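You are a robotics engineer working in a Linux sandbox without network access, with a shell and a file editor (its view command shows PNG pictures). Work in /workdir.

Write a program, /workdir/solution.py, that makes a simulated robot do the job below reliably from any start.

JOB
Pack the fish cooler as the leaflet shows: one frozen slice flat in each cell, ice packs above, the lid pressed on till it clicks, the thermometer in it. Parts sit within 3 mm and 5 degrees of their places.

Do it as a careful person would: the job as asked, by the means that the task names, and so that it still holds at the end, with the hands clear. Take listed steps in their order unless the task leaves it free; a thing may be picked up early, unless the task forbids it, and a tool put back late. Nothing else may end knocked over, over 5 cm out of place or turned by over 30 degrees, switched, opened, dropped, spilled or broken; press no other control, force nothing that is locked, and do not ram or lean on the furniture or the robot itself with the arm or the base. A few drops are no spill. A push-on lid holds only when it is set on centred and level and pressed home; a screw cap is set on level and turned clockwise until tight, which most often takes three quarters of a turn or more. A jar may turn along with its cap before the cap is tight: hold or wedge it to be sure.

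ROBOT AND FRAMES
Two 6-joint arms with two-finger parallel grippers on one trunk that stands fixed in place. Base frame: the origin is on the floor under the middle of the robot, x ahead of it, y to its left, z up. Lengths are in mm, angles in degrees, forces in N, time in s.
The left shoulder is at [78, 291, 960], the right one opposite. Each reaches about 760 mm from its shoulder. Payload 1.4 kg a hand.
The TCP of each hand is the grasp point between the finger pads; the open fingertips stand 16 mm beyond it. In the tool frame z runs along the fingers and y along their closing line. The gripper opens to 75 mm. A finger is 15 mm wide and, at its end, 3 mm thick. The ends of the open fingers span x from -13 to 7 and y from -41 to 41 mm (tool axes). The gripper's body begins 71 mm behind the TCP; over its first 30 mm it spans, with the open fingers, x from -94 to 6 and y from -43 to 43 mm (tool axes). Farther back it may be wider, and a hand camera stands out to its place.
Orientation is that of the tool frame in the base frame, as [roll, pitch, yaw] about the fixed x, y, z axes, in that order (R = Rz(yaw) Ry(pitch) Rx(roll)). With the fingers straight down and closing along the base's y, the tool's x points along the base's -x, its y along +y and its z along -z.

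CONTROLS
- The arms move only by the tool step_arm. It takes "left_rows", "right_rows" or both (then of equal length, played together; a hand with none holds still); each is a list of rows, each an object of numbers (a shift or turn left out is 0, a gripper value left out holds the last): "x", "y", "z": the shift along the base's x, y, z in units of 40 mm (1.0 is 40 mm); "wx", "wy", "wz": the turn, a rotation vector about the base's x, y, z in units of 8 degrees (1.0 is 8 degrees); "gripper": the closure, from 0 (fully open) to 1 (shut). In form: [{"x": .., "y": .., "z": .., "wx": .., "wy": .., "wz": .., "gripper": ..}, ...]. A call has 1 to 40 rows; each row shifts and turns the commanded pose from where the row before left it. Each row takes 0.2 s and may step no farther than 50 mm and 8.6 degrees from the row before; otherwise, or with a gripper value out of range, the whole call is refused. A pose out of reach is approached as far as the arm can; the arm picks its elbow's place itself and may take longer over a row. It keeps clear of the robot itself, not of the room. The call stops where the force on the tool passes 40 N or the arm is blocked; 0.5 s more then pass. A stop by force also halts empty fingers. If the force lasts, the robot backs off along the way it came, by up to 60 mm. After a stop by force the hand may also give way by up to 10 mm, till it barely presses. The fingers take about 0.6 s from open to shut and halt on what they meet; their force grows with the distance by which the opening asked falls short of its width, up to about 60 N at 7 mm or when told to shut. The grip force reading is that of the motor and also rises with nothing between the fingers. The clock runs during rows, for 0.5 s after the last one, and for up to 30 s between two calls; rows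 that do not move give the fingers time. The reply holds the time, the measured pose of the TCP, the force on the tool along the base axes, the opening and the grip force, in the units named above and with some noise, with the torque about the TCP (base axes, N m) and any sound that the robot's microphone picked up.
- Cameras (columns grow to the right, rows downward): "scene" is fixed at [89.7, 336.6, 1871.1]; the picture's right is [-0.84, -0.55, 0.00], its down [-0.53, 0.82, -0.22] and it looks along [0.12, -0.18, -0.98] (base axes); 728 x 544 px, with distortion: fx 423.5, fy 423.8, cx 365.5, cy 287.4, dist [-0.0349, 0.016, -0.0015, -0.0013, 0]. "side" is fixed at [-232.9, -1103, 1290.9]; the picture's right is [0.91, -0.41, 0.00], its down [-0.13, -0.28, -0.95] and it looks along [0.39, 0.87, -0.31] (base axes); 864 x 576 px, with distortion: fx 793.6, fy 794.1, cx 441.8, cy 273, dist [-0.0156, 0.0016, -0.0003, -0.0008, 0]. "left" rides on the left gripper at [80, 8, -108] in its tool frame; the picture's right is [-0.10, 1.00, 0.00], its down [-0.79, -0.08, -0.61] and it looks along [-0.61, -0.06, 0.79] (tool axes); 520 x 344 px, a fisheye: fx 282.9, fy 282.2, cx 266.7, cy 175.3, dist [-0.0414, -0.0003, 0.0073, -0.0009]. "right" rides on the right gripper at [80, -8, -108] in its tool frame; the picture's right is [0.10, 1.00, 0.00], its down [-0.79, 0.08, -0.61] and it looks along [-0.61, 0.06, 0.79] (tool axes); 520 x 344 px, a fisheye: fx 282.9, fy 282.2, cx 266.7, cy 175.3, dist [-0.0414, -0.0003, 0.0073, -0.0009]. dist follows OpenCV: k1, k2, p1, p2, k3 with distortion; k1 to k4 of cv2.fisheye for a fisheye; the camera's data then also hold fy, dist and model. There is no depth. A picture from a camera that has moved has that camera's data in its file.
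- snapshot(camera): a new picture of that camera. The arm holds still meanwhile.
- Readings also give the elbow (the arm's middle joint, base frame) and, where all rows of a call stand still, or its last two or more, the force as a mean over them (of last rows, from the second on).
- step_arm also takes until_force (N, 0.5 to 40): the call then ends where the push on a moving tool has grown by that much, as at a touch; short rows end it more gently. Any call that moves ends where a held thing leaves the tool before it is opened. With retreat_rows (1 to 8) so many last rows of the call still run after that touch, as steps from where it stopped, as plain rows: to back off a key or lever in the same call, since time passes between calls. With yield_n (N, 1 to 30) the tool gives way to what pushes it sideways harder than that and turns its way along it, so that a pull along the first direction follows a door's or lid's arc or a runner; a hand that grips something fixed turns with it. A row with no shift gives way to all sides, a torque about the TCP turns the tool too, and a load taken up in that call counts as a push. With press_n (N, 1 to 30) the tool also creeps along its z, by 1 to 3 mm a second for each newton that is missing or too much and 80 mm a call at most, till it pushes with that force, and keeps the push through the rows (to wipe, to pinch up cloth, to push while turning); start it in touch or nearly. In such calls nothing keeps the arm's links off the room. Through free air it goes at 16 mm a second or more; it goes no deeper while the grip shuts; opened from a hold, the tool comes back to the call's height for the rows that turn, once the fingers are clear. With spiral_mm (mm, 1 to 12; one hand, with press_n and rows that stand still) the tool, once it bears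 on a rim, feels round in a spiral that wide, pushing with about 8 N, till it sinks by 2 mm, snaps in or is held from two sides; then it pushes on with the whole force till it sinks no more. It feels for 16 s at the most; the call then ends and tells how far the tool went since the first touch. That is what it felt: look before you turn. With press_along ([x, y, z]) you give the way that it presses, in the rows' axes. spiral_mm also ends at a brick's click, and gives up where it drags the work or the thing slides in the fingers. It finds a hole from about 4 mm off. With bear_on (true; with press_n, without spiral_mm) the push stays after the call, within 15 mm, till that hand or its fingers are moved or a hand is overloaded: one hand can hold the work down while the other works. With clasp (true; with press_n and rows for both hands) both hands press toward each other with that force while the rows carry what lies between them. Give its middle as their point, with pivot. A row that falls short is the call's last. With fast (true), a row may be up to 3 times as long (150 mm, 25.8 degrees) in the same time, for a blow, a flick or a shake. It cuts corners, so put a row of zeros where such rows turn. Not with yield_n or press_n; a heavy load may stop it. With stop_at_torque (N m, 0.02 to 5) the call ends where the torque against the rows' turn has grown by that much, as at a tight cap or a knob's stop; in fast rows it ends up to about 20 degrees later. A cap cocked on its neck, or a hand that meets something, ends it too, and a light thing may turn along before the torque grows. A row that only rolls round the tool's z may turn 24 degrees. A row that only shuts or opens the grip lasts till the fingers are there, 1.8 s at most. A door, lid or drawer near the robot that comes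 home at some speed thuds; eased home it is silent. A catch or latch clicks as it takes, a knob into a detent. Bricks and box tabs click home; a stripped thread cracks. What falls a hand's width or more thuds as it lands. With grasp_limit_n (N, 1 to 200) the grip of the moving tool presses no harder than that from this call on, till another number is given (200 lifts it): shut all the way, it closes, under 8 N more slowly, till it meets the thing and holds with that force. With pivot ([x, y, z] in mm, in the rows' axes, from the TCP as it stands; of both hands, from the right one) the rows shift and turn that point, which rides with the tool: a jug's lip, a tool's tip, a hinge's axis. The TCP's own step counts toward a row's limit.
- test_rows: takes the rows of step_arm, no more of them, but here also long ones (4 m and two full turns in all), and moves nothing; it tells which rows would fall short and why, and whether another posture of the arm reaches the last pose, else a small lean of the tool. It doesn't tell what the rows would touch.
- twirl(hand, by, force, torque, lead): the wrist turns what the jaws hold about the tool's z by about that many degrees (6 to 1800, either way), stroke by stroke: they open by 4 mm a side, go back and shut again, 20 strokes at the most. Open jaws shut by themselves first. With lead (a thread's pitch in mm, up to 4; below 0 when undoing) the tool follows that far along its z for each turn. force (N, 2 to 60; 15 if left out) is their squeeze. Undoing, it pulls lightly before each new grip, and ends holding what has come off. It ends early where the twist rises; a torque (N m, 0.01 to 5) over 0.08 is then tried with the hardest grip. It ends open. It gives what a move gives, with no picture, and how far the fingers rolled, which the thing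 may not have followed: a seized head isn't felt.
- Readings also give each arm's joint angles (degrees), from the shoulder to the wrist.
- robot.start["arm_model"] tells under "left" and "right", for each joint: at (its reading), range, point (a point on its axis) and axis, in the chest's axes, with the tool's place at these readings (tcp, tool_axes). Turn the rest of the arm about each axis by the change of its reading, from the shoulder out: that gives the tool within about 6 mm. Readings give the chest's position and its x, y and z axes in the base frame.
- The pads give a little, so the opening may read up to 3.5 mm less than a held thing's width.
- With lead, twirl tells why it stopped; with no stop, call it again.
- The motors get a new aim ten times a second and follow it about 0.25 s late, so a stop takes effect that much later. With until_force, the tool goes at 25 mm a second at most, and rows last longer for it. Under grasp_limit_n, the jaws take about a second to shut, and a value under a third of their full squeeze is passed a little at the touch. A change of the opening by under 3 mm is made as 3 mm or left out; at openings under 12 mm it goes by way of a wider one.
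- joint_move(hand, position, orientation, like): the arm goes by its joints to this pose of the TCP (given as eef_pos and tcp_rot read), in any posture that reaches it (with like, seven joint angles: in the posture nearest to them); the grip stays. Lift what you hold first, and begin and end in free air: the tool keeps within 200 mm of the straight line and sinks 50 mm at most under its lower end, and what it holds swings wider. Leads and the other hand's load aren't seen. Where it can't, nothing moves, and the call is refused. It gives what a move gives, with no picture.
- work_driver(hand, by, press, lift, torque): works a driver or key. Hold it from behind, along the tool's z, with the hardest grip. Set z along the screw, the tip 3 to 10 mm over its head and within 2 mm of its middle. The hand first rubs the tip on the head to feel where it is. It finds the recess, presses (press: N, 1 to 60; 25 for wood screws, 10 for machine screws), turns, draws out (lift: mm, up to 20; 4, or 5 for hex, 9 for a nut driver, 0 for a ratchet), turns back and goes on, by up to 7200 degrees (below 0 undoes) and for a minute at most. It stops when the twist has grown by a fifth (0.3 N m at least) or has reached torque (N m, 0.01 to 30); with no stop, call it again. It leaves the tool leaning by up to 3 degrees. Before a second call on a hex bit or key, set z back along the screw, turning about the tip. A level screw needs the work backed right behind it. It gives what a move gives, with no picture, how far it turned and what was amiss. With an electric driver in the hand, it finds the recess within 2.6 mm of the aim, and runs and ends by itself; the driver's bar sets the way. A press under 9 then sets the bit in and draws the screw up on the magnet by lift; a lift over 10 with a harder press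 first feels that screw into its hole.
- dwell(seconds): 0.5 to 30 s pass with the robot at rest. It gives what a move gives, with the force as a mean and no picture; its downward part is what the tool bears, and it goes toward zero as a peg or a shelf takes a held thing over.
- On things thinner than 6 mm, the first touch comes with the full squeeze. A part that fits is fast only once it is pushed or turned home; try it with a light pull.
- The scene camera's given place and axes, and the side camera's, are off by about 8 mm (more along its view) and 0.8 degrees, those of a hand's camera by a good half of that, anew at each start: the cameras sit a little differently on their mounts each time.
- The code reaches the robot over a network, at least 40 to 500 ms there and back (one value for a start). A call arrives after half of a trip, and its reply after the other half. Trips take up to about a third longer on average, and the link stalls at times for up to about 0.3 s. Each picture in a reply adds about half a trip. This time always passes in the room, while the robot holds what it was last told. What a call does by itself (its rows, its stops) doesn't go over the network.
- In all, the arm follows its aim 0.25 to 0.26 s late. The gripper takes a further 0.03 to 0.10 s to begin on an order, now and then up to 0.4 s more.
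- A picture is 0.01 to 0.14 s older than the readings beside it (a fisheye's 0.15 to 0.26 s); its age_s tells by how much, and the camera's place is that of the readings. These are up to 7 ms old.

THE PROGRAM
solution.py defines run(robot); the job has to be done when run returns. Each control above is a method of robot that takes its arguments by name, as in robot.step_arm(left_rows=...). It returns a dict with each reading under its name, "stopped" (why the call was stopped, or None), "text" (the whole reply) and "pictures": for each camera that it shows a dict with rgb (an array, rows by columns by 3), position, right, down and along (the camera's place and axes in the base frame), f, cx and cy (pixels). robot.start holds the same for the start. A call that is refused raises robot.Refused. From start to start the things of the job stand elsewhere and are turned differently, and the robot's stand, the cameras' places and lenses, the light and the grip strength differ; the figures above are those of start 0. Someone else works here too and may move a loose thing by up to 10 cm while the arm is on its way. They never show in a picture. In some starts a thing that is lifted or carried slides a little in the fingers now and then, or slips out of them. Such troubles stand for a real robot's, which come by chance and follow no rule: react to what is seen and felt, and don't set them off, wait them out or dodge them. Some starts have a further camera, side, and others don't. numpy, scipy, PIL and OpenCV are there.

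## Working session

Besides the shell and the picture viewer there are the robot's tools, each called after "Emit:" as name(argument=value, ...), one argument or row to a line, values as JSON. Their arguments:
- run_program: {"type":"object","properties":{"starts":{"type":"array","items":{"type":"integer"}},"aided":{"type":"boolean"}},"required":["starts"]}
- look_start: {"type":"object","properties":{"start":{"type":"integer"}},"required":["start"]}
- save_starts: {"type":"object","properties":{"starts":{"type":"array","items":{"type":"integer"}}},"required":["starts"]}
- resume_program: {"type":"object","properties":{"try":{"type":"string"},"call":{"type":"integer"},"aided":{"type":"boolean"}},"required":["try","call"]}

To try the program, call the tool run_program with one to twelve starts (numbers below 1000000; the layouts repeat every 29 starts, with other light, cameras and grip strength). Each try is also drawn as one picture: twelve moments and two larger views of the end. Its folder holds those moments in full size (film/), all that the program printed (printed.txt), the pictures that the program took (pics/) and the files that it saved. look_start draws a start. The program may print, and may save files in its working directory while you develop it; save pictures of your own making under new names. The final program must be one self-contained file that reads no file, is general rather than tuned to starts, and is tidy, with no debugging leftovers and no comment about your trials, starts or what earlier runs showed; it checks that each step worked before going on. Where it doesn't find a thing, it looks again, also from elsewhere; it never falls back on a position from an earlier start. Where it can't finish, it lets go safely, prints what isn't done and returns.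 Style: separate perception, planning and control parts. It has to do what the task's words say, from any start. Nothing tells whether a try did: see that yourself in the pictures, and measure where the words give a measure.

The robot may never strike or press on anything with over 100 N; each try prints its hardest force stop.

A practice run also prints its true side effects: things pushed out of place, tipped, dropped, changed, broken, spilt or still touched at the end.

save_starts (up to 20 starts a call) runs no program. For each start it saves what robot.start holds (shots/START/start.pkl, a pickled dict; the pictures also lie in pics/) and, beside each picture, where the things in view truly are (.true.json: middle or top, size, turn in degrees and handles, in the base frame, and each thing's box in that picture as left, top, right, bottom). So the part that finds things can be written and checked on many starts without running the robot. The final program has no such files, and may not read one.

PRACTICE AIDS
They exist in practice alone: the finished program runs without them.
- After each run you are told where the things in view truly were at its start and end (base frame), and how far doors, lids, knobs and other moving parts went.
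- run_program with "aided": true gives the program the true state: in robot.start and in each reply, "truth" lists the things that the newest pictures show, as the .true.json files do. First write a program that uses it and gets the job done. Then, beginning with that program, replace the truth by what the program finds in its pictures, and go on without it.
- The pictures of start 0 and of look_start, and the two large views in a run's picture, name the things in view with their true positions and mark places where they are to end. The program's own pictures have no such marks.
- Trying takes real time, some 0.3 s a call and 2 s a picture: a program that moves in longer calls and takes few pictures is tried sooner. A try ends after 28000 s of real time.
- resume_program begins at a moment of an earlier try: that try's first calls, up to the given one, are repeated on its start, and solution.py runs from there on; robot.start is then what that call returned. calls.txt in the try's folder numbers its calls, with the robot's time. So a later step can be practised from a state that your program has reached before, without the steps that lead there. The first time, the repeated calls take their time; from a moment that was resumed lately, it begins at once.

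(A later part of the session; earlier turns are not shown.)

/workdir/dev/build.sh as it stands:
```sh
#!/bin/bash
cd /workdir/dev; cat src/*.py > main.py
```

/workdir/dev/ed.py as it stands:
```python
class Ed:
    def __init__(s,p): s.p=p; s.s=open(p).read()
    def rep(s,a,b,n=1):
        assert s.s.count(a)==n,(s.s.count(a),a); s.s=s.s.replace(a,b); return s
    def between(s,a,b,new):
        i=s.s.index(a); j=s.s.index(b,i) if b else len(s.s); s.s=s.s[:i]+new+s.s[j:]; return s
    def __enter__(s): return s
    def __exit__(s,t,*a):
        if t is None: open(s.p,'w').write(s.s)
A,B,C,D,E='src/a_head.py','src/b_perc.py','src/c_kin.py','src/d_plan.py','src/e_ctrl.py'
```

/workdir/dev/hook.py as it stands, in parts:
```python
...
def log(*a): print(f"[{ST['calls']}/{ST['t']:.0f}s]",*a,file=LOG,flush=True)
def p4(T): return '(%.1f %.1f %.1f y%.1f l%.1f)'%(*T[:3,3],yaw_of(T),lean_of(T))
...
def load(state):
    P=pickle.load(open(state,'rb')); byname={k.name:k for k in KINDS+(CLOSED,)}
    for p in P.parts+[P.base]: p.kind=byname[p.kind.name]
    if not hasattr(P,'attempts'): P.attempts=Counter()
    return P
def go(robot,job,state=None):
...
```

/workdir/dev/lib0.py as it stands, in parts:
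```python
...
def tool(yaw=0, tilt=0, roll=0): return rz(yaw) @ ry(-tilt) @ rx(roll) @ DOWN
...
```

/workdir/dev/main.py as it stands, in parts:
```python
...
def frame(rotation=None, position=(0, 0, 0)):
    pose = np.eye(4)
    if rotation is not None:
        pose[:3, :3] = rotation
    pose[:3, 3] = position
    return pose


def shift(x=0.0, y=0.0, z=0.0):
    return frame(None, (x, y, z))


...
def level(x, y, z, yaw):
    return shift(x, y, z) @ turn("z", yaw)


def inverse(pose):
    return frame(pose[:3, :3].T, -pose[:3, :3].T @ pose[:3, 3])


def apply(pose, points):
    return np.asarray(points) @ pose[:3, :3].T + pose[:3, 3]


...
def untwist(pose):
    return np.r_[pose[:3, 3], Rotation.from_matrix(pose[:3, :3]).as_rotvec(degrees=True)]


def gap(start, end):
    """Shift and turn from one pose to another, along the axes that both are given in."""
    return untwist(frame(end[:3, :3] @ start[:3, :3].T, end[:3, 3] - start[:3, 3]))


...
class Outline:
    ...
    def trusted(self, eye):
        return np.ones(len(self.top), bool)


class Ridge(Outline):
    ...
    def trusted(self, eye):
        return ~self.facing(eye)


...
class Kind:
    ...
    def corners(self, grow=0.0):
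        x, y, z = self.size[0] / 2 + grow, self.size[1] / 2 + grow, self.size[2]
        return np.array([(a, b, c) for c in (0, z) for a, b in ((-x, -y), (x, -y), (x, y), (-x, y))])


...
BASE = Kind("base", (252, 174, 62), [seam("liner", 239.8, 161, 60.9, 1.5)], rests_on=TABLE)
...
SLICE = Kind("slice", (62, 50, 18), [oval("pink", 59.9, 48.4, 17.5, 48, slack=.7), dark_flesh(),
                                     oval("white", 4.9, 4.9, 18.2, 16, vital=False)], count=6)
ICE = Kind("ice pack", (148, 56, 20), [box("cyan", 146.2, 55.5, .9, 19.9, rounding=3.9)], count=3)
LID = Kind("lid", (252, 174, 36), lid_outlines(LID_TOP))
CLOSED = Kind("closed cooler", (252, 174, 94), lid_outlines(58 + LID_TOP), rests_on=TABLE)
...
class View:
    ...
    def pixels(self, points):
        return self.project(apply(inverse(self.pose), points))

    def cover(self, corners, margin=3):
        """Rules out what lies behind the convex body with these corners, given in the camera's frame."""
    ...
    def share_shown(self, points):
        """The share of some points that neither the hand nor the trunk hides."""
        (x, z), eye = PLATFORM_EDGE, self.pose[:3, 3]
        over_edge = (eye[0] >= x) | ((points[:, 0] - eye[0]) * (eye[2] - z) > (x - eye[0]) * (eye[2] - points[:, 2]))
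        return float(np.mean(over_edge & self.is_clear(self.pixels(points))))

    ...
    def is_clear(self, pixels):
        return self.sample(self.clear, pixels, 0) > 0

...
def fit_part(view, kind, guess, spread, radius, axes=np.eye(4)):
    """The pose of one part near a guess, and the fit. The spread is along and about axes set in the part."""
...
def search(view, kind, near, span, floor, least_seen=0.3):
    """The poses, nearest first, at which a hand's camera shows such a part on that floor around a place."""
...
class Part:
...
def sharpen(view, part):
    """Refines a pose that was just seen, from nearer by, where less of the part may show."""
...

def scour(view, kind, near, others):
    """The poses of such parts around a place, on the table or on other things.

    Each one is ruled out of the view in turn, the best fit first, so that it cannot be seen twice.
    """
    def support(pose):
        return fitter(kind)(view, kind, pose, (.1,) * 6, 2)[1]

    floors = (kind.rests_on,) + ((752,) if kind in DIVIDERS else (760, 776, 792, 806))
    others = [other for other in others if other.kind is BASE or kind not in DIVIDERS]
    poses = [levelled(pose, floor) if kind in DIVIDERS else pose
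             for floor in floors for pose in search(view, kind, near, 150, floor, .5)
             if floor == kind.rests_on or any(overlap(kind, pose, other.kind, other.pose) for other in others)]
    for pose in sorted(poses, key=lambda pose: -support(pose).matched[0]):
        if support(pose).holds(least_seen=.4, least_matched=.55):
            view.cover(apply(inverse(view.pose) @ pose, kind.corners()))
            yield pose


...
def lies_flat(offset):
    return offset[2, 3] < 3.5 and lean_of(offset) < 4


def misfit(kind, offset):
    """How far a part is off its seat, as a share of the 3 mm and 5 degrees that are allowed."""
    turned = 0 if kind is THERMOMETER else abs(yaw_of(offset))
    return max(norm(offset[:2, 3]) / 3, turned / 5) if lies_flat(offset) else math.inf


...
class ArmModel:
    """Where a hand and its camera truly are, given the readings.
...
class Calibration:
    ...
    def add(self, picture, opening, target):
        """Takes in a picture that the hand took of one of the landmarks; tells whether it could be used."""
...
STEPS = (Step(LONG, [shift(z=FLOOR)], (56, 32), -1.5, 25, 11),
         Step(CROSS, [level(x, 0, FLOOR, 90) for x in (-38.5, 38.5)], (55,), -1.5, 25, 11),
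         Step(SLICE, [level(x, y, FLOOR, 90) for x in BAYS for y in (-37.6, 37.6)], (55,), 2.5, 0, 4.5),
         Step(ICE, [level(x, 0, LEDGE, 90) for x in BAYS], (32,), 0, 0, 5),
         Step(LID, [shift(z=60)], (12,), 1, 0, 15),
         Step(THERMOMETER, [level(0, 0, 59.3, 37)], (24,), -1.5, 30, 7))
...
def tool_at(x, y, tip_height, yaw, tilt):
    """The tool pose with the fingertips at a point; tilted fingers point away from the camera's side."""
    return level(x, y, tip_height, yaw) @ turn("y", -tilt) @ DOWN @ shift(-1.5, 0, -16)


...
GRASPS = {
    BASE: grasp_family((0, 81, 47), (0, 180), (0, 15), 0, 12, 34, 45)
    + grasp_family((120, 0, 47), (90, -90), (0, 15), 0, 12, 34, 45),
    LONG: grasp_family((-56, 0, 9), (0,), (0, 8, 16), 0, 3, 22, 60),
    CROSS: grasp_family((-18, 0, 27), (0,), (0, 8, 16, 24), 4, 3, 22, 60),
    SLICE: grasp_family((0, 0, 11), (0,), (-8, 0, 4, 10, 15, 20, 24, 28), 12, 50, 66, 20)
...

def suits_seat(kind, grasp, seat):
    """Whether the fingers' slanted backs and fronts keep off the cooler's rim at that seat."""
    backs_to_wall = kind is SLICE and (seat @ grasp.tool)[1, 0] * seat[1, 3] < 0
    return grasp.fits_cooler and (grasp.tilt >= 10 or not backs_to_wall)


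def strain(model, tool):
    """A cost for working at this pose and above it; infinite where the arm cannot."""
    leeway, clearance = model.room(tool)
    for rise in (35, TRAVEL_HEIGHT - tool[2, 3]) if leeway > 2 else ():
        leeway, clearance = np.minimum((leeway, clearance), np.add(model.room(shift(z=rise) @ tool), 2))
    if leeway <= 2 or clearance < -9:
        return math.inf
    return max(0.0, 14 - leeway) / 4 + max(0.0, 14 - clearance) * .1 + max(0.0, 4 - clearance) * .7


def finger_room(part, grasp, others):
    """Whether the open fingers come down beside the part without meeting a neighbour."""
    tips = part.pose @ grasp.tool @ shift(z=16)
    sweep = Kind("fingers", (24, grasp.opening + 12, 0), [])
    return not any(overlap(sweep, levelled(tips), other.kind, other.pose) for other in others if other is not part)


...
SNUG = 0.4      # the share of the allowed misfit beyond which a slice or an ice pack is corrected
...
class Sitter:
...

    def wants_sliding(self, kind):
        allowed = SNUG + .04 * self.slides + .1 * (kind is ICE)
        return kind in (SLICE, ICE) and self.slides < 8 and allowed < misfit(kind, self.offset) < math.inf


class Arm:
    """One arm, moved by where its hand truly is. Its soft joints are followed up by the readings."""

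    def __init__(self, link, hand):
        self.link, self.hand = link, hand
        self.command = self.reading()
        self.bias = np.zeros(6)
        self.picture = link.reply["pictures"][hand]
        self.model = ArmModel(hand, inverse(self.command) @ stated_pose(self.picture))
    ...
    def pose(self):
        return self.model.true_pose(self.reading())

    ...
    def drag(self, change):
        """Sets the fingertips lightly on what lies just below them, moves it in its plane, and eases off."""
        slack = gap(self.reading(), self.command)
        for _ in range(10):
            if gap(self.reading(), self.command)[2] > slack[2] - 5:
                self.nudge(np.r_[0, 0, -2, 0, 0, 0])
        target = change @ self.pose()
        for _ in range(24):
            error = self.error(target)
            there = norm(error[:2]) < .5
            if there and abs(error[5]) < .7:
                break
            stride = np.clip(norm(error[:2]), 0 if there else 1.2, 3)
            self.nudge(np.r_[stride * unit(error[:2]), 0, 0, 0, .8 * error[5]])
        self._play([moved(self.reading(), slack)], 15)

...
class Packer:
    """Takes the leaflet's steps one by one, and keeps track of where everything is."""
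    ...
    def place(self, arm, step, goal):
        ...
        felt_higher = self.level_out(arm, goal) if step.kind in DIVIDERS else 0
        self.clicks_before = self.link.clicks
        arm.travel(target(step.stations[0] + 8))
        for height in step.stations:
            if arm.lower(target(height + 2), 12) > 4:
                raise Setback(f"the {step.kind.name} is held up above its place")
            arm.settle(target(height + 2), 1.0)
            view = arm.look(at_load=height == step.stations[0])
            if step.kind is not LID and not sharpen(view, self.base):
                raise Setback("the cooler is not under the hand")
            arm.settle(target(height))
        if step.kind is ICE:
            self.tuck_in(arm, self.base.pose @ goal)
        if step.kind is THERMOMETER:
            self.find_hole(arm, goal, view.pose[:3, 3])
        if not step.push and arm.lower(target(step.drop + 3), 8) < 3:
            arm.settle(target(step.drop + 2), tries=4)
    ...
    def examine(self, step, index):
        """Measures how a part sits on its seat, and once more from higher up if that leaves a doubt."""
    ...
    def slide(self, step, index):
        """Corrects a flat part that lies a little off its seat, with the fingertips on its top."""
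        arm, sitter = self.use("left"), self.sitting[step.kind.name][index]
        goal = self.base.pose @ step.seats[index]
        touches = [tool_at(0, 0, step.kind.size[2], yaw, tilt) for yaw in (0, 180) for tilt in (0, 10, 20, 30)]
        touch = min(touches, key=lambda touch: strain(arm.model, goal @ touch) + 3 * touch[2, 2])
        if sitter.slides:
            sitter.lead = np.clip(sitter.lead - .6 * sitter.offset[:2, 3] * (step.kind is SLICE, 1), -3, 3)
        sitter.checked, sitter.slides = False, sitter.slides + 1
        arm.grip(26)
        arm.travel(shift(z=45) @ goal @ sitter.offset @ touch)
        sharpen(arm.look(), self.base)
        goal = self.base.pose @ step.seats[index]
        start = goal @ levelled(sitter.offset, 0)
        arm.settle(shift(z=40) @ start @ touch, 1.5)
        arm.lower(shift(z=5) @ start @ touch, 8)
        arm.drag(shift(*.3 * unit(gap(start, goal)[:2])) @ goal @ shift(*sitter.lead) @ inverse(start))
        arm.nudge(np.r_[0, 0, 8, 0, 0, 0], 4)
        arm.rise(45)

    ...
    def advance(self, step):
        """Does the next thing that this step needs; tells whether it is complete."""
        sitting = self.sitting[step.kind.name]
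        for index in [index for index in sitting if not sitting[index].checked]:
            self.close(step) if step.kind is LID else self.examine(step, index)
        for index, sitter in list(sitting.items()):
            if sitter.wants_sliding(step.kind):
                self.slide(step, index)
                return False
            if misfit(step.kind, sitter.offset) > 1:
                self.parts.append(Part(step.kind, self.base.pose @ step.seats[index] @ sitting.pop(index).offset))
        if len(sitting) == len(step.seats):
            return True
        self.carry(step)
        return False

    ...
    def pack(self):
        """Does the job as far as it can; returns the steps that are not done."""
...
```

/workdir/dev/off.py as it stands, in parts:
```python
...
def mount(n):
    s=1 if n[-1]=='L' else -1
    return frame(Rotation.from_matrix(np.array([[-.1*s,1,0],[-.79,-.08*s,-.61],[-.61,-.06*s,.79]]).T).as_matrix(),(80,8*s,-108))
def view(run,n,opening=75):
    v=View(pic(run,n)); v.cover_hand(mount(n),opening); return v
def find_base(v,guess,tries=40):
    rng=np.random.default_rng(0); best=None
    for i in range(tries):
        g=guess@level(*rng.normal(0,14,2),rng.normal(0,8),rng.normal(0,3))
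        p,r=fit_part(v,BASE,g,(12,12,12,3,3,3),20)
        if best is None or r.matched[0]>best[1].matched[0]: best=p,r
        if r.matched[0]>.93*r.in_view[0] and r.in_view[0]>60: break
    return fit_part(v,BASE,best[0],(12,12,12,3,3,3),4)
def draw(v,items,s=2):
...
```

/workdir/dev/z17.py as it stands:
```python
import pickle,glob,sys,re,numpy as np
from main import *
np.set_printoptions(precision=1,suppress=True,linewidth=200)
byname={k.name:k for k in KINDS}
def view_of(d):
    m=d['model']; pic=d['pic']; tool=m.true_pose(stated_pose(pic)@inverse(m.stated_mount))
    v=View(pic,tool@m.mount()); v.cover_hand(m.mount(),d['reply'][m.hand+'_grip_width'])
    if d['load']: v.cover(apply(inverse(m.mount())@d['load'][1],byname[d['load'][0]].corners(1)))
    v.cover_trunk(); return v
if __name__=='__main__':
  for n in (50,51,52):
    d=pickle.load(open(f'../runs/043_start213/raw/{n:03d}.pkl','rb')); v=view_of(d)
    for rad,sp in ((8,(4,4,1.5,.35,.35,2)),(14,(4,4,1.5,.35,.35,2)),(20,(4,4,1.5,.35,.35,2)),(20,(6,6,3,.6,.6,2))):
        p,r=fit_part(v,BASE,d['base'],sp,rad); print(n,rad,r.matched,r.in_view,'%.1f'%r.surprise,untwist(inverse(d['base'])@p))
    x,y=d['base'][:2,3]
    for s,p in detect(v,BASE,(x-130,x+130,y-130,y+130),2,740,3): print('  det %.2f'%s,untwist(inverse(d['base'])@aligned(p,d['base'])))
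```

Emit:
resume_program(
  try="046_start1016",
  call=356,
  aided=true,
)

```text
start 1016: the program ran to its end; ended at 899 s after 261 calls; force stops 0; side effects: none; picture: runs/047_start1016/film.png
truly, at the start (base frame, mm): blue cooler base middle [406.0, 290.0, 771.0], turned 172.0 degrees; long divider middle [332.0, 580.0, 756.0], turned -90.0 degrees; cross divider middle [292.0, 625.0, 765.0], turned -90.0 degrees; cross divider middle [252.0, 625.0, 765.0], turned -90.0 degrees; frozen fish slice middle [258.0, 89.0, 753.0], turned -86.0 degrees; frozen fish slice middle [262.0, 13.0, 753.0], turned -4.0 degrees; frozen fish slice middle [246.0, -95.0, 753.0], turned -91.0 degrees; frozen fish slice middle [340.0, 84.0, 753.0], turned -103.0 degrees; frozen fish slice middle [335.0, -8.0, 753.0], turned -89.0 degrees; frozen fish slice middle [330.0, -99.0, 753.0], turned 82.0 degrees; ice pack middle [471.0, 76.0, 754.0], turned -94.0 degrees; ice pack middle [465.0, -16.0, 754.0], turned -94.0 degrees; ice pack middle [459.0, -107.0, 754.0], turned -94.0 degrees; round thermometer middle [272.0, 490.0, 761.0], turned -90.0 degrees; white cooler lid middle [460.0, 580.0, 762.0], turned -90.0 degrees; right fish tray middle [378.0, -10.0, 745.0], turned -94.0 degrees
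truly, at the end (base frame, mm): blue cooler base middle [405.0, 288.0, 771.0], turned 171.0 degrees; long divider middle [404.0, 288.0, 764.0], turned 171.0 degrees; cross divider middle [366.0, 293.0, 773.0], turned -99.0 degrees; cross divider middle [442.0, 282.0, 773.0], turned -99.0 degrees; frozen fish slice middle [258.0, 89.0, 753.0], turned -86.0 degrees; frozen fish slice middle [485.0, 314.0, 761.0], turned -9.0 degrees; frozen fish slice middle [246.0, -95.0, 753.0], turned -91.0 degrees; frozen fish slice middle [340.0, 84.0, 753.0], turned -103.0 degrees; frozen fish slice middle [476.0, 240.0, 761.0], turned -8.0 degrees; frozen fish slice middle [330.0, -99.0, 753.0], turned 82.0 degrees; ice pack middle [471.0, 76.0, 754.0], turned -94.0 degrees; ice pack middle [465.0, -16.0, 754.0], turned -94.0 degrees; ice pack middle [459.0, -107.0, 754.0], turned -94.0 degrees; round thermometer middle [271.0, 490.0, 761.0], turned -90.0 degrees; white cooler lid middle [459.0, 580.0, 762.0], turned -90.0 degrees; fish cooler leaflet middle [670.0, 280.0, 873.0], turned -90.0 degrees
```

```bash
cd /workdir/dev; grep -h "TRY\|SEAT slice\|TRUE\|drag\|SETBACK" ../runs/047_start1016/log.txt | cut -c1-170
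```

```text
[359/519s]   SEAT slice [-76.7  37.6] [-0.6  0.9  0.  -0.   0.   0.2] truth [-0.9  0.2  0.  -0. ]
[359/519s] TRY tilt 0 target (-1.8, 1.8)
[380/550s]    drag 11 want [ 0.8  1.  -0.2] got [ 1.4 -1.3 -6.  -0.4]
[385/560s]   SEAT slice [-76.7  37.6] [-0.8  1.1  0.  -0.   0.   0. ] truth [-1.1  1.1  0.  -0. ]
[387/562s]   SEAT slice [-76.7  37.6] [-0.9  1.   0.  -0.   0.   0.2] truth [-1.1  1.1  0.  -0. ]
[387/562s] TRUE base [[405.0, 289.0, 771.0]]
[387/562s] TRY tilt 0 target (0, 0)
[417/602s]    drag 21 want [-1.3 -0.9 -0.2] got [-0.  -0.1 -6.6  0.3]
[422/613s]   SEAT slice [-76.7  37.6] [-1.2  1.6  0.  -0.   0.   0. ] truth [-1.1  1.1  0.  -0. ]
[424/614s]   SEAT slice [-76.7  37.6] [-1.4  1.5  0.  -0.   0.   0.1] truth [-1.1  1.1  0.  -0. ]
[424/614s] TRUE base [[405.0, 289.0, 771.0]]
[424/614s] TRY tilt 0 target (0, 0)
[453/653s]    drag 19 want [-2.  -1.2 -0. ] got [-0.6  0.1 -6.3  0.2]
[458/664s]   SEAT slice [-76.7  37.6] [-1.5  1.5  0.  -0.   0.   0.1] truth [-1.1  1.1  0.  -0. ]
[460/666s]   SEAT slice [-76.7  37.6] [-1.5  1.4  0.  -0.   0.  -0. ] truth [-1.1  1.1  0.  -0. ]
[460/666s] TRUE base [[405.0, 289.0, 771.0]]
[460/666s] TRY tilt 0 target (1.5, 0)
[489/705s]    drag 19 want [-2. -3.  0.] got [-1.  -2.  -5.7  0.2]
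[494/715s]   SEAT slice [-76.7  37.6] [-1.5  1.5  0.  -0.   0.   0.2] truth [-2.4  1.8  0.   0. ]
[496/717s]   SEAT slice [-76.7  37.6] [-1.6  1.4  0.  -0.   0.  -0. ] truth [-2.4  1.8  0.   0. ]
[496/717s] TRUE base [[405.0, 288.0, 771.0]]
[496/717s] TRY tilt 15 target (-1.8, 1.8)
[514/744s]    drag 8 want [ 0.1  0.1 -0.2] got [ 1.4  1.3 -6.7  0. ]
[519/755s]   SEAT slice [-76.7  37.6] [-1.5  1.5  0.  -0.   0.   0.1] truth [-2.4  1.8  0.   0. ]
[521/757s]   SEAT slice [-76.7  37.6] [-1.6  1.5  0.  -0.   0.   0.1] truth [-2.4  1.8  0.   0. ]
[521/757s] TRUE base [[405.0, 288.0, 771.0]]
[521/757s] TRY tilt 15 target (0, 0)
[547/793s]    drag 16 want [-1.9 -1.4 -0.1] got [-0.6 -1.4 -5.7 -0. ]
[552/804s]   SEAT slice [-76.7  37.6] [-1.2  1.4  0.  -0.   0.   0.1] truth [-2.3  0.8  0.   1. ]
[554/806s]   SEAT slice [-76.7  37.6] [-1.3  1.3  0.  -0.   0.   0.2] truth [-2.3  0.8  0.   1. ]
[554/806s] TRUE base [[405.0, 288.0, 771.0]]
[554/806s] TRY tilt 15 target (0, 0)
[579/840s]    drag 15 want [-1.8 -1.1 -0.1] got [-0.6 -1.5 -4.8  0. ]
[584/851s]   SEAT slice [-76.7  37.6] [-0.5  1.1  0.  -0.   0.   0.3] truth [-1.3  0.9  0.   1. ]
[586/853s]   SEAT slice [-76.7  37.6] [-0.6  1.1  0.  -0.   0.   0.4] truth [-1.3  0.9  0.   1. ]
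[586/853s] TRUE base [[405.0, 288.0, 771.0]]
[586/853s] TRY tilt 15 target (1.5, 0)
[610/886s]    drag 15 want [-1.7 -1.9 -0.3] got [ 1.  -0.9 -4.9 -0.3]
[615/897s]   SEAT slice [-76.7  37.6] [-0.4  1.2  0.  -0.   0.   0.2] truth [-1.3  0.9  0.   1. ]
[617/899s]   SEAT slice [-76.7  37.6] [-0.6  1.1  0.  -0.   0.   0.3] truth [-1.3  0.9  0.   1. ]
[617/899s] TRUE base [[405.0, 288.0, 771.0]]
```

```bash
cd /workdir/dev; export OMP_NUM_THREADS=1 OPENBLAS_NUM_THREADS=1; cat > z23.py <<EOF
import pickle,numpy as np
from off import *
M=pickle.load(open('../runs/047_start1016/mot.pkl','rb')); base=level(414.7,302.5,739.9,171.8)
for m in M:
    if 432<m['call']<456 or 468<m['call']<492 or 562<m['call']<582:
        t=inverse(base)@m['true']; tip=(t@shift(1.5,0,16))[:3,3]
        print(m['call'],m['who'][:4],tip-(-76.7,37.6,30),'c-r',inverse(base)[:3,:3]@gap(m['read'],m['cmd'])[:3],inverse(base)[:3,:3]@m['F'])
EOF
python3 z23.py; uptime
```

```text
433 lowe [-0.8  0.1 11.2] c-r [ 4.6 -0.6 -7.1] [ 0.   0.4 -0.5]
434 lowe [-0.9 -0.1  5.5] c-r [ 4.7 -0.6 -6.7] [ 0.  -0.1  0.8]
435 drag [-0.4 -0.3  2.2] c-r [ 4.1 -0.5 -5.4] [-0.1  0.2  0.4]
436 drag [-0.8 -0.5  0.7] c-r [ 4.4 -0.2 -5.9] [-0.3 -0.8  0.9]
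437 drag [-1.1 -0.9 -0.9] c-r [ 4.7  0.1 -6.3] [0.2 0.4 0.9]
438 drag [-1.2 -0.7 -1.6] c-r [ 4.8 -0.1 -7.6] [ 0.3 -0.1  2.1]
439 drag [-1.3 -0.3 -1.7] c-r [ 4.9 -0.5 -9.5] [-0.8  1.   3.8]
440 drag [-1.3 -0.5 -1.9] c-r [  4.8  -0.3 -11.3] [-0.7  0.3  3.9]
441 drag [-1.4 -0.3 -1.9] c-r [  5.   -0.5 -13.3] [ 1.1 -0.4  3. ]
442 drag [-1.3  0.3 -1.9] c-r [  6.7   0.3 -13.2] [-0.3  0.3  4.3]
443 drag [-1.3  0.5 -1.8] c-r [  8.2   0.9 -13.3] [-1.4 -0.3  5.5]
444 drag [-1.3  0.6 -1.8] c-r [  9.7   1.3 -13.2] [-1.3 -0.6  5. ]
445 drag [-1.1  0.5 -1.7] c-r [ 11.    1.9 -13.3] [-2.2 -0.1  4.5]
446 drag [-1.1  1.  -1.6] c-r [ 12.2   1.9 -13.3] [-1.8  0.1  4.6]
447 drag [-1.1  1.  -1.6] c-r [ 13.3   1.9 -13.3] [-1.3 -1.   3.9]
448 drag [-0.9  1.  -1.5] c-r [ 14.3   2.  -13.3] [-1.7  0.3  4.1]
449 drag [-0.8  1.  -1.5] c-r [ 15.3   2.  -13.3] [-1.4  0.5  3.9]
450 drag [-0.8  0.9 -1.4] c-r [ 16.5   2.2 -13.4] [-2.9 -0.5  3.6]
451 drag [-0.8  0.8 -1.2] c-r [ 17.5   2.5 -13.5] [-2.2 -0.9  4.9]
452 drag [-0.4  0.9 -1.1] c-r [ 18.3   2.9 -13.6] [-3.4 -1.   3.6]
453 drag [-1.1 -0.3 -0.8] c-r [ 5.3  0.5 -6.9] [ 1.9 -0.4  0.8]
454 slid [ 1.6 -0.8  1. ] c-r [ 2.8  1.  -0.9] [-0.   0.1 -0.3]
455 _fol [ 2.9 -0.2 45. ] c-r [ 1.8 -0.7 -1.5] [ 1.9 -0.8 -0.2]
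469 lowe [ 0.4 -0.9  9.7] c-r [ 3.8  1.2 -7.4] [ 0.  -0.2  0.5]
470 lowe [-0.  -0.5  5.7] c-r [ 3.6  0.8 -7.1] [1.8 0.4 0.3]
471 drag [-0.4 -0.1  3.7] c-r [ 3.9  0.3 -7.1] [1.3 0.3 0.8]
472 drag [-1.1 -0.4  2.7] c-r [ 4.5  0.6 -8.1] [-0.2 -0.2  0.6]
473 drag [-1.3 -0.6  0.3] c-r [ 4.7  0.8 -7.7] [-0.6 -0.2  0.6]
474 drag [-0.2 -1.  -1.5] c-r [ 3.6  1.2 -7.9] [0.4 0.9 2.3]
475 drag [-0.3 -0.9 -1.6] c-r [ 3.7  1.1 -9.8] [1.3 0.4 2.3]
476 drag [-0.4 -0.8 -1.7] c-r [  3.7   1.  -11.7] [1.  0.5 2.8]
477 drag [-0.4 -0.5 -1.9] c-r [  3.8   0.7 -13.5] [ 1.6 -0.8  4.1]
478 drag [-0.7  0.5 -2. ] c-r [  5.3   2.3 -13.4] [-0.   0.3  4. ]
479 drag [-0.4  1.  -1.7] c-r [  6.9   3.8 -13.6] [-2.1 -1.6  3. ]
480 drag [-0.3  1.1 -1.7] c-r [  8.3   5.1 -13.6] [-1.8 -1.1  4.4]
481 drag [-0.5  1.2 -1.4] c-r [  9.8   6.3 -13.9] [-4.6 -2.7  3.5]
482 drag [-0.5  1.3 -1.3] c-r [ 11.2   7.4 -13.9] [-1.3 -2.5  4.1]
483 drag [-0.5  1.4 -1.2] c-r [ 12.5   8.4 -13.9] [-1.8 -2.6  2.7]
484 drag [-0.7  1.3 -1. ] c-r [ 13.9   9.4 -14.1] [-2.3 -2.   3.7]
485 drag [ 0.1  2.2 -0.6] c-r [ 14.6   9.5 -14.4] [-3.4 -1.9  3.8]
486 drag [ 0.1  2.3 -0.6] c-r [ 15.8   9.5 -14.4] [-2.3 -2.1  4.6]
487 drag [ 0.1  2.3 -0.4] c-r [ 16.8   9.6 -14.5] [-3.3 -2.7  3.5]
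488 drag [ 0.2  2.3 -0.4] c-r [ 17.8   9.7 -14.5] [-3.1 -1.9  2.9]
489 drag [-0.2  1.   0. ] c-r [ 3.9  1.9 -7.5] [ 1.4 -1.3 -0.5]
490 slid [2.  0.7 1.8] c-r [ 1.9  2.3 -1.4] [ 0.1 -0.9 -0.5]
491 _fol [ 3.6  0.2 43.6] c-r [ 2.1  0.8 -0.6] [ 0.9  0.  -1.3]
563 lowe [-0.9  1.5  7.3] c-r [ 6.   2.1 -8. ] [-0.1 -0.5  0. ]
564 lowe [-0.2  0.9  5.2] c-r [ 5.8  2.2 -7.4] [0.9 0.  0.3]
565 drag [-0.5  1.1  4.7] c-r [ 6.2  1.9 -8.9] [1.2 0.2 0.4]
566 drag [-0.3  1.4  1.7] c-r [ 5.9  1.7 -7.9] [ 0.2 -0.8  0.7]
567 drag [-0.6  1.6 -0.3] c-r [ 6.1  1.4 -7.8] [0.1 0.2 0.5]
568 drag [-0.7  1.6 -0.5] c-r [ 6.2  1.4 -9.6] [-1.4 -0.6  2.8]
569 drag [-0.7  1.1 -0.6] c-r [  6.3   1.9 -11.5] [-0.1 -0.7  2.4]
570 drag [-0.8  1.3 -0.8] c-r [  6.3   1.7 -13.3] [-0.  -0.6  4.1]
571 drag [-0.8  1.6 -0.8] c-r [  7.9   2.8 -13.3] [-1.9 -0.2  4.9]
572 drag [-0.5  2.1 -0.7] c-r [  9.1   3.4 -13.3] [ 3.4 -0.6  5.1]
573 drag [-0.6  2.  -0.6] c-r [ 10.5   4.1 -13.4] [-2.2 -0.7  4.8]
574 drag [-0.5  2.1 -0.6] c-r [ 11.6   4.7 -13.4] [-1.4 -1.   4.3]
575 drag [-0.4  2.1 -0.5] c-r [ 12.7   5.3 -13.4] [-1.2 -0.8  4.1]
576 drag [-0.3  2.3 -0.5] c-r [ 13.5   5.6 -13.4] [-1.7  0.3  3.7]
577 drag [-0.1  2.3 -0.4] c-r [ 14.4   6.  -13.5] [-3.  -1.4  2.4]
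578 drag [ 0.2  2.7 -0.1] c-r [ 15.1   6.2 -13.7] [-2.2 -1.4  3.8]
579 drag [-0.3  2.4  0.4] c-r [ 6.3  2.4 -7.9] [-2.4 -1.1  1. ]
580 slid [5.1 2.3 1.1] c-r [ 1.2  2.5 -0.8] [ 0.4 -0.2 -1.4]
581 _fol [ 5.2  2.  42.9] c-r [ 3.   0.9 -1.5] [-1.2 -0.2 -1.1]
 10:11:29 up 18:10,  0 users,  load average: 0.03, 0.02, 0.00
```

```bash
cd /workdir; cat > solution.py <<EOF
import sys,inspect,textwrap; sys.path.insert(0,'/workdir/dev')
import hook, main
from main import *
SRC=textwrap.dedent(inspect.getsource(Arm.drag))
def job(P):
    step=STEPS[2]; s=P.sitting['slice'][1]; t0=main.tool_at
    P.examine(step,1)
    for tilt,depth,target in ((0,5,(-2.5,2.5)),(0,5,(3,-3)),(15,5,(3,-3)),(15,3,(-3,3)),(15,3,(2,-2)),(0,3,(-3,3)),(0,3,(2,-2))):
        def forced(x,y,z,yaw,t):
            return t0(x,y,z,yaw,tilt if z==18 else t)
        main.tool_at=forced
        ns={}; exec(SRC.replace('slack[2] - 5','slack[2] - %f'%depth).replace('0, 0, -2, 0','0, 0, %f, 0'%(-2 if depth==5 else -1.5)),vars(main),ns); Arm.drag=ns['drag']
        hook.log('TRY tilt',tilt,'depth',depth,'target',target)
        s.slides=0; s.lead=target; P.slide(step,1); P.examine(step,1)
        hook.log('TRUE base',[t['centre'] for t in hook.ST['truth'] if 'base' in t['name']],hook.p4(P.base.pose))
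def run(robot):
    hook.ST['max_sb']=7
    hook.go(robot,job,'/workdir/runs/046_start1016/state_356.pkl')
EOF
```

```text
(no output)
```

Emit:
resume_program(
  try="046_start1016",
  call=356,
  aided=true,
)

```text
start 1016: the program ran to its end; ended at 845 s after 223 calls; force stops 0; side effects: none; picture: runs/048_start1016/film.png
truly, at the start (base frame, mm): blue cooler base middle [406.0, 290.0, 771.0], turned 172.0 degrees; long divider middle [332.0, 580.0, 756.0], turned -90.0 degrees; cross divider middle [292.0, 625.0, 765.0], turned -90.0 degrees; cross divider middle [252.0, 625.0, 765.0], turned -90.0 degrees; frozen fish slice middle [258.0, 89.0, 753.0], turned -86.0 degrees; frozen fish slice middle [262.0, 13.0, 753.0], turned -4.0 degrees; frozen fish slice middle [246.0, -95.0, 753.0], turned -91.0 degrees; frozen fish slice middle [340.0, 84.0, 753.0], turned -103.0 degrees; frozen fish slice middle [335.0, -8.0, 753.0], turned -89.0 degrees; frozen fish slice middle [330.0, -99.0, 753.0], turned 82.0 degrees; ice pack middle [471.0, 76.0, 754.0], turned -94.0 degrees; ice pack middle [465.0, -16.0, 754.0], turned -94.0 degrees; ice pack middle [459.0, -107.0, 754.0], turned -94.0 degrees; round thermometer middle [272.0, 490.0, 761.0], turned -90.0 degrees; white cooler lid middle [460.0, 580.0, 762.0], turned -90.0 degrees; right fish tray middle [378.0, -10.0, 745.0], turned -94.0 degrees
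truly, at the end (base frame, mm): blue cooler base middle [403.0, 286.0, 771.0], turned 171.0 degrees; long divider middle [403.0, 286.0, 764.0], turned 171.0 degrees; cross divider middle [364.0, 291.0, 773.0], turned -99.0 degrees; cross divider middle [440.0, 279.0, 773.0], turned -99.0 degrees; frozen fish slice middle [258.0, 89.0, 753.0], turned -86.0 degrees; frozen fish slice middle [483.0, 311.0, 761.0], turned -9.0 degrees; frozen fish slice middle [246.0, -95.0, 753.0], turned -91.0 degrees; frozen fish slice middle [340.0, 84.0, 753.0], turned -103.0 degrees; frozen fish slice middle [473.0, 237.0, 761.0], turned -9.0 degrees; frozen fish slice middle [330.0, -99.0, 753.0], turned 82.0 degrees; ice pack middle [471.0, 76.0, 754.0], turned -94.0 degrees; ice pack middle [465.0, -16.0, 754.0], turned -94.0 degrees; ice pack middle [459.0, -107.0, 754.0], turned -94.0 degrees; round thermometer middle [271.0, 490.0, 761.0], turned -90.0 degrees; white cooler lid middle [459.0, 580.0, 762.0], turned -90.0 degrees; fish cooler leaflet middle [670.0, 280.0, 873.0], turned -90.0 degrees
```

```bash
cd /workdir/dev; grep -h "TRY\|SEAT slice\|TRUE\|drag\|SETBACK" ../runs/048_start1016/log.txt | cut -c1-110
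```

```text
[359/519s]   SEAT slice [-76.7  37.6] [-0.6  0.8  0.  -0.   0.   0.1] truth [-0.9  0.2  0.  -0. ]
[359/519s] TRY tilt 0 depth 5 target (-2.5, 2.5)
[385/560s]   SEAT slice [-76.7  37.6] [-1.2  2.4  0.  -0.   0.  -0.1] truth [-1.2  2.1  0.  -1. ]
[387/562s]   SEAT slice [-76.7  37.6] [-1.3  2.4  0.  -0.   0.  -0.2] truth [-1.2  2.1  0.  -1. ]
[387/562s] TRUE base [[405.0, 289.0, 771.0]] (412.7 303.3 740.0 y171.5 l0.7)
[387/562s] TRY tilt 0 depth 5 target (3, -3)
[430/621s]   SEAT slice [-76.7  37.6] [-1.3  2.3  0.  -0.   0.  -0.2] truth [-1.5  1.9  0.   0. ]
[432/622s]   SEAT slice [-76.7  37.6] [-1.4  2.2  0.  -0.   0.  -0.2] truth [-1.5  1.9  0.   0. ]
[432/622s] TRUE base [[404.0, 287.0, 771.0]] (411.3 300.5 739.9 y170.9 l0.6)
[432/622s] TRY tilt 15 depth 5 target (3, -3)
[461/667s]   SEAT slice [-76.7  37.6] [ 2.  -1.3 -0.  -0.   0.   1.2] truth [ 2.1 -1.6  0.   1. ]
[463/668s]   SEAT slice [-76.7  37.6] [ 2.  -1.4 -0.  -0.   0.   1.3] truth [ 2.1 -1.6  0.   1. ]
[463/668s] TRUE base [[404.0, 287.0, 771.0]] (411.6 301.0 740.1 y170.9 l0.7)
[463/668s] TRY tilt 15 depth 3 target (-3, 3)
[490/711s]   SEAT slice [-76.7  37.6] [-1.4  2.9  0.1 -0.   0.   0.6] truth [-1.6  2.9  0.   0. ]
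[492/713s]   SEAT slice [-76.7  37.6] [-1.5  2.8  0.1 -0.  -0.   0.6] truth [-1.6  2.9  0.   0. ]
[492/713s] TRUE base [[404.0, 287.0, 771.0]] (410.8 300.5 740.2 y170.8 l0.7)
[492/713s] TRY tilt 15 depth 3 target (2, -2)
[521/757s]   SEAT slice [-76.7  37.6] [ 1.  -0.8 -0.  -0.   0.   0.7] truth [ 1.1 -1.7  0.   1. ]
[523/758s]   SEAT slice [-76.7  37.6] [ 0.9 -0.9 -0.  -0.   0.   0.7] truth [ 1.1 -1.7  0.   1. ]
[523/758s] TRUE base [[404.0, 287.0, 771.0]] (411.5 300.8 740.1 y170.9 l0.7)
[523/758s] TRY tilt 0 depth 3 target (-3, 3)
[550/801s]   SEAT slice [-76.7  37.6] [ 0.1  0.1  0.  -0.   0.   0.7] truth [-0.2  0.1  0.   1. ]
[550/801s] TRUE base [[404.0, 287.0, 771.0]] (411.8 301.3 740.0 y170.9 l0.8)
[550/801s] TRY tilt 0 depth 3 target (2, -2)
[579/844s]   SEAT slice [-76.7  37.6] [-0.2  0.3  0.  -0.   0.   0.5] truth [-0.2  0.1  0.   0. ]
[579/844s] TRUE base [[403.0, 286.0, 771.0]] (411.0 301.1 739.9 y170.7 l0.7)
```

```bash
cd /workdir/dev; export OMP_NUM_THREADS=1 OPENBLAS_NUM_THREADS=1; cat > z20.py <<EOF
from off import *
run='045_start1036'; T=[]
def vw(n):
    v=view(run,n,56); g=GRASPS[ICE][5]; v.cover(apply(inverse(mount(n))@inverse(g.tool),ICE.corners(1))); return v
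for a,n in (('1046L','1050L'),('1052L','1055L'),('1057L','1060L'),('1101L','1104L'),('1106L','1109L'),('1161L','1166L'),('1168L','1174L'),('1250L','1254L')):
    b,r=find_base(vw(a),level(520,313,737,-95),30); v=vw(n)
    p,q=fit_part(v,BASE,b,(2.5,2.5,1.5,.3,.3,.8),22)
    o=BASE.outlines[0]; eye=(inverse(b)@v.pose)[:3,3]
    print(a,r.matched,r.in_view,n,q.matched,q.in_view,'s%.1f'%q.surprise,'shown %.2f'%v.share_shown(apply(b,o.top)),'usable %.2f'%(v.is_clear(v.pixels(apply(b,o.top)))&o.trusted(eye)).mean(),eye,untwist(inverse(b)@p))
    T.append(draw(v,[(BASE,p)],.85))
cv2.imwrite('/workdir/v/a.png',np.vstack([np.hstack(T[:3]),np.hstack(T[3:6])]))
EOF
python3 z20.py
cat > z24.py <<EOF
import glob,re,numpy as np
out={}
for f in glob.glob('../runs/04[23]*/log.txt')+glob.glob('../runs/035*/log.txt'):
    kind=None;tag=None;pl=0
    for l in open(f):
        m=re.search(r'MOVE (\w+)',l)
        if m: kind=m[1]
        m=re.search(r'PIC \d+ \w+ (\w+)',l)
        if m: tag=m[1]; pl=pl+1 if tag=='place' else 0
        m=re.search(r'refit base m(\d+)/(\d+)/182',l)
        if m and pl>=2: out.setdefault(kind,[]).append((int(m[2])/182,int(m[1])/max(1,int(m[2]))))
for k,v in out.items(): print(k,len(v),np.round(np.percentile(v,[0,2,10,50],axis=0).T,2).tolist())
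EOF
python3 z24.py
```

```text
1046L [123.] [123.] 1050L [26.] [26.] s1.6 shown 0.36 usable 0.10 [  71.2 -129.2  125.1] [-0.1  3.5  1.  -0.1 -0.   0.2]
1052L [123.] [123.] 1055L [28.] [28.] s2.0 shown 0.37 usable 0.12 [  72.3 -129.5  125.9] [-1.6  4.3  0.9 -0.1 -0.   0.3]
1057L [122.] [123.] 1060L [24.] [24.] s1.8 shown 0.36 usable 0.10 [  71.7 -129.5  126. ] [-1.6  4.   0.8 -0.1 -0.   0.2]
1101L [122.] [122.] 1104L [7.] [12.] s0.4 shown 0.32 usable 0.07 [  73.7 -128.4  129.3] [ 0.6  0.4  0.3 -0.  -0.   0.1]
1106L [123.] [123.] 1109L [8.] [12.] s0.2 shown 0.33 usable 0.08 [  68.4 -126.3  128.4] [ 0.4  0.   0.1  0.  -0.  -0. ]
1161L [121.] [122.] 1166L [8.] [23.] s0.8 shown 0.31 usable 0.13 [  74.  -125.8  133.9] [ 1.7  0.3  0.5 -0.  -0.   0.2]
1168L [140.] [140.] 1174L [19.] [25.] s2.0 shown 0.32 usable 0.15 [  69.6 -126.   132.8] [-2.2  0.   2.5  0.1  0.2  0.2]
1250L [109.] [109.] 1254L [95.] [98.] s1.5 shown 0.54 usable 0.54 [  -8.1 -100.8  172.9] [-1.4  3.2  0.4 -0.   0.1 -0.1]
long 43 [[0.55, 0.55, 0.56, 0.63], [1.0, 1.0, 1.0, 1.0]]
cross 48 [[0.7, 0.73, 0.82, 0.84], [1.0, 1.0, 1.0, 1.0]]
slice 117 [[0.31, 0.35, 0.37, 0.62], [0.43, 0.97, 0.99, 1.0]]
ice 56 [[0.16, 0.23, 0.26, 0.53], [0.96, 0.98, 1.0, 1.0]]
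```

View /workdir/v/a.png

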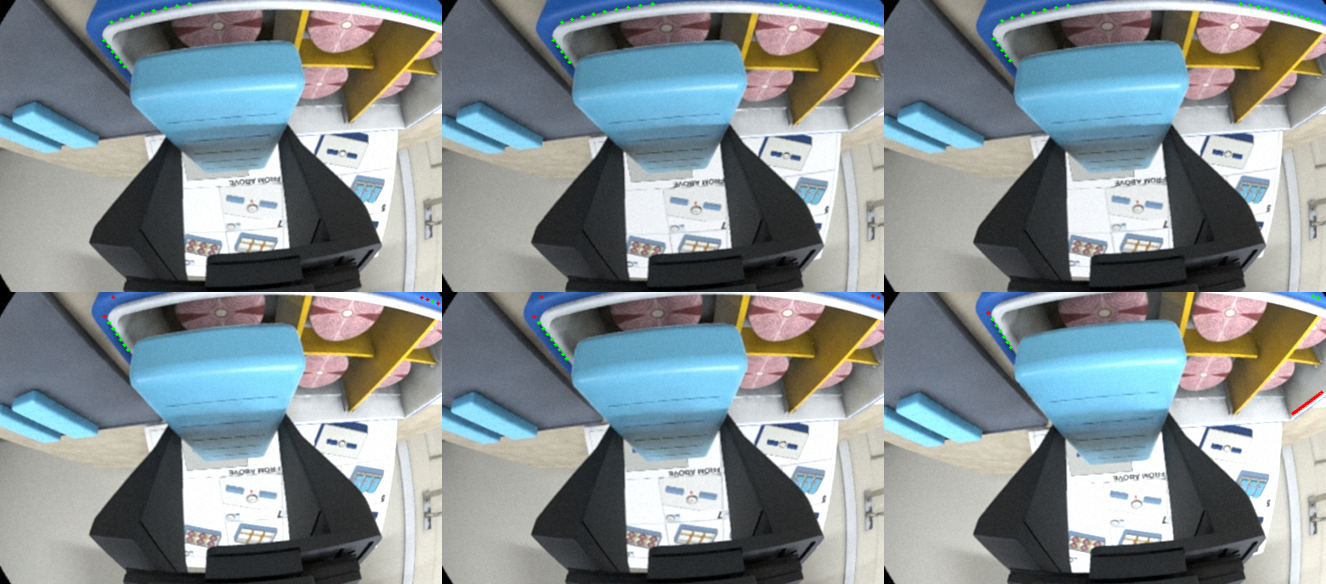

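```bash
cd /workdir/dev; cp -r src src_045; python3 - <<'EOF'
from ed import *
with Ed(B) as e:
    e.rep('''def scour(view, kind, near, others):''','''def legible(view, part):
    """The share of a part's outlines that could be made out in a view, with the part where it is thought to be."""
    eye = (inverse(part.pose) @ view.pose)[:3, 3]
    return np.concatenate([outline.trusted(eye) & view.is_clear(view.pixels(apply(part.pose, outline.top)))
                           for outline in part.kind.outlines if outline.vital]).mean()


def scour(view, kind, near, others):''')
with Ed(D) as e:
    e.between('def suits_seat','def strain','''def backs_to_wall(kind, tool):
    """Whether the fingers' slanted backs face the wall of a slice's cell, given the tool in the base's frame."""
    return kind is SLICE and tool[1, 0] * tool[1, 3] < 0


def suits_seat(kind, grasp, seat):
    """Whether the fingers' backs and fronts keep off the cooler's rim at that seat."""
    return grasp.fits_cooler and (grasp.tilt >= 10 or not backs_to_wall(kind, seat @ grasp.tool))


''')
    e.rep('''def finger_room(part''','''def touch_for(model, kind, base, seat):
    """The easiest tool pose, in a seated part's frame, with the fingertips on its top and clear of the rim."""
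    touches = [(tilt, tool_at(0, 0, kind.size[2], yaw, tilt)) for yaw in (0, 180) for tilt in (0, 8, 15, 22, 30)]
    return min((touch for tilt, touch in touches if tilt >= 15 or not backs_to_wall(kind, seat @ touch)),
               key=lambda touch: strain(model, base @ seat @ touch) + 3 * touch[2, 2])


def finger_room(part''')
with Ed(E) as e:
    e.between('    def wants_sliding','class Arm:','''    def fits(self, kind):
        allowed = SNUG + .04 * self.slides + .1 * (kind is ICE) if kind in (SLICE, ICE) else 1
        return misfit(kind, self.offset) <= allowed

    def can_slide(self, kind):
        return kind in (SLICE, ICE) and self.slides < 8 and lies_flat(self.offset)


''')
    e.rep('''            if step.kind is not LID and not sharpen(view, self.base):''','''            if step.kind is not LID and not sharpen(view, self.base) and legible(view, self.base) > .22:''')
    e.rep('''        touches = [tool_at(0, 0, step.kind.size[2], yaw, tilt) for yaw in (0, 180) for tilt in (0, 10, 20, 30)]
        touch = min(touches, key=lambda touch: strain(arm.model, goal @ touch) + 3 * touch[2, 2])
''','''        touch = touch_for(arm.model, step.kind, self.base.pose, step.seats[index])
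''')
    e.rep('''            if sitter.wants_sliding(step.kind):
                self.slide(step, index)
                return False
            if misfit(step.kind, sitter.offset) > 1:
                self.parts.append(Part(step.kind, self.base.pose @ step.seats[index] @ sitting.pop(index).offset))
''','''            if sitter.fits(step.kind):
                continue
            if sitter.can_slide(step.kind):
                self.slide(step, index)
                return False
            self.parts.append(Part(step.kind, self.base.pose @ step.seats[index] @ sitting.pop(index).offset))
''')
EOF
./build.sh; diff /tmp/main_044.py main.py | head -120
```

```text
639a640,646
> def legible(view, part):
>     """The share of a part's outlines that could be made out in a view, with the part where it is thought to be."""
>     eye = (inverse(part.pose) @ view.pose)[:3, 3]
>     return np.concatenate([outline.trusted(eye) & view.is_clear(view.pixels(apply(part.pose, outline.top)))
>                            for outline in part.kind.outlines if outline.vital]).mean()
> 
> 
998a1006,1010
> def backs_to_wall(kind, tool):
>     """Whether the fingers' slanted backs face the wall of a slice's cell, given the tool in the base's frame."""
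>     return kind is SLICE and tool[1, 0] * tool[1, 3] < 0
> 
> 
1000,1002c1012,1013
<     """Whether the fingers' slanted backs and fronts keep off the cooler's rim at that seat."""
<     backs_to_wall = kind is SLICE and (seat @ grasp.tool)[1, 0] * seat[1, 3] < 0
<     return grasp.fits_cooler and (grasp.tilt >= 10 or not backs_to_wall)
---
>     """Whether the fingers' backs and fronts keep off the cooler's rim at that seat."""
>     return grasp.fits_cooler and (grasp.tilt >= 10 or not backs_to_wall(kind, seat @ grasp.tool))
1014a1026,1032
> def touch_for(model, kind, base, seat):
>     """The easiest tool pose, in a seated part's frame, with the fingertips on its top and clear of the rim."""
>     touches = [(tilt, tool_at(0, 0, kind.size[2], yaw, tilt)) for yaw in (0, 180) for tilt in (0, 8, 15, 22, 30)]
>     return min((touch for tilt, touch in touches if tilt >= 15 or not backs_to_wall(kind, seat @ touch)),
>                key=lambda touch: strain(model, base @ seat @ touch) + 3 * touch[2, 2])
> 
> 
1192,1194c1210,1215
<     def wants_sliding(self, kind):
<         allowed = SNUG + .04 * self.slides + .1 * (kind is ICE)
<         return kind in (SLICE, ICE) and self.slides < 8 and allowed < misfit(kind, self.offset) < math.inf
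---
>     def fits(self, kind):
>         allowed = SNUG + .04 * self.slides + .1 * (kind is ICE) if kind in (SLICE, ICE) else 1
>         return misfit(kind, self.offset) <= allowed
> 
>     def can_slide(self, kind):
>         return kind in (SLICE, ICE) and self.slides < 8 and lies_flat(self.offset)
1641c1662
<             if step.kind is not LID and not sharpen(view, self.base):
---
>             if step.kind is not LID and not sharpen(view, self.base) and legible(view, self.base) > .22:
1812,1813c1833
<         touches = [tool_at(0, 0, step.kind.size[2], yaw, tilt) for yaw in (0, 180) for tilt in (0, 10, 20, 30)]
<         touch = min(touches, key=lambda touch: strain(arm.model, goal @ touch) + 3 * touch[2, 2])
---
>         touch = touch_for(arm.model, step.kind, self.base.pose, step.seats[index])
1858c1878,1880
<             if sitter.wants_sliding(step.kind):
---
>             if sitter.fits(step.kind):
>                 continue
>             if sitter.can_slide(step.kind):
1861,1862c1883
<             if misfit(step.kind, sitter.offset) > 1:
<                 self.parts.append(Part(step.kind, self.base.pose @ step.seats[index] @ sitting.pop(index).offset))
---
>             self.parts.append(Part(step.kind, self.base.pose @ step.seats[index] @ sitting.pop(index).offset))
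```

```bash
cd /workdir; cat > solution.py <<EOF
import sys; sys.path.insert(0,'/workdir/dev')
import hook
from main import *
def job(P):
    examine=Packer.examine; done=set()
    def forced(self,step,index):
        examine(self,step,index)
        sitting=self.sitting[step.kind.name]; key=(step.kind.name,len(sitting))
        if key in (('slice',2),('slice',5),('ice pack',2)) and key not in done and index in sitting:
            done.add(key); hook.log('FORCED REPICK',key,index)
            self.parts.append(Part(step.kind,self.base.pose@step.seats[index]@sitting.pop(index).offset))
    Packer.examine=forced
    print('LEFT',[s.kind.name for s in P.pack()])
def run(robot):
    hook.ST['max_sb']=14
    hook.go(robot,job)
EOF
cd dev; export OMP_NUM_THREADS=1; python3 - <<EOF
import pickle
from main import *
from z17 import view_of
d=pickle.load(open('../runs/043_start213/raw/053.pkl','rb')); v=view_of(d)
print(legible(v,Part(BASE,d['base'])),legible(v,Part(CLOSED,d['base'])))
for k,st in ((SLICE,STEPS[2]),(ICE,STEPS[3])):
  for s in st.seats:
    t=touch_for(ArmModel('left',np.eye(4)),k,level(414,302,740,171),s); print(k.name,s[:2,3],round(math.degrees(math.acos(-t[2,2]))),backs_to_wall(k,s@t))
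EOF
```

```text
0.7087912087912088 0.6931818181818182
slice [-76.7 -37.6] 0 False
slice [-76.7  37.6] 0 False
slice [  0.  -37.6] 0 False
slice [ 0.  37.6] 0 False
slice [ 76.7 -37.6] 15 True
slice [76.7 37.6] 0 False
ice pack [-76.7   0. ] 0 False
ice pack [0. 0.] 0 False
ice pack [76.7  0. ] 0 False
```

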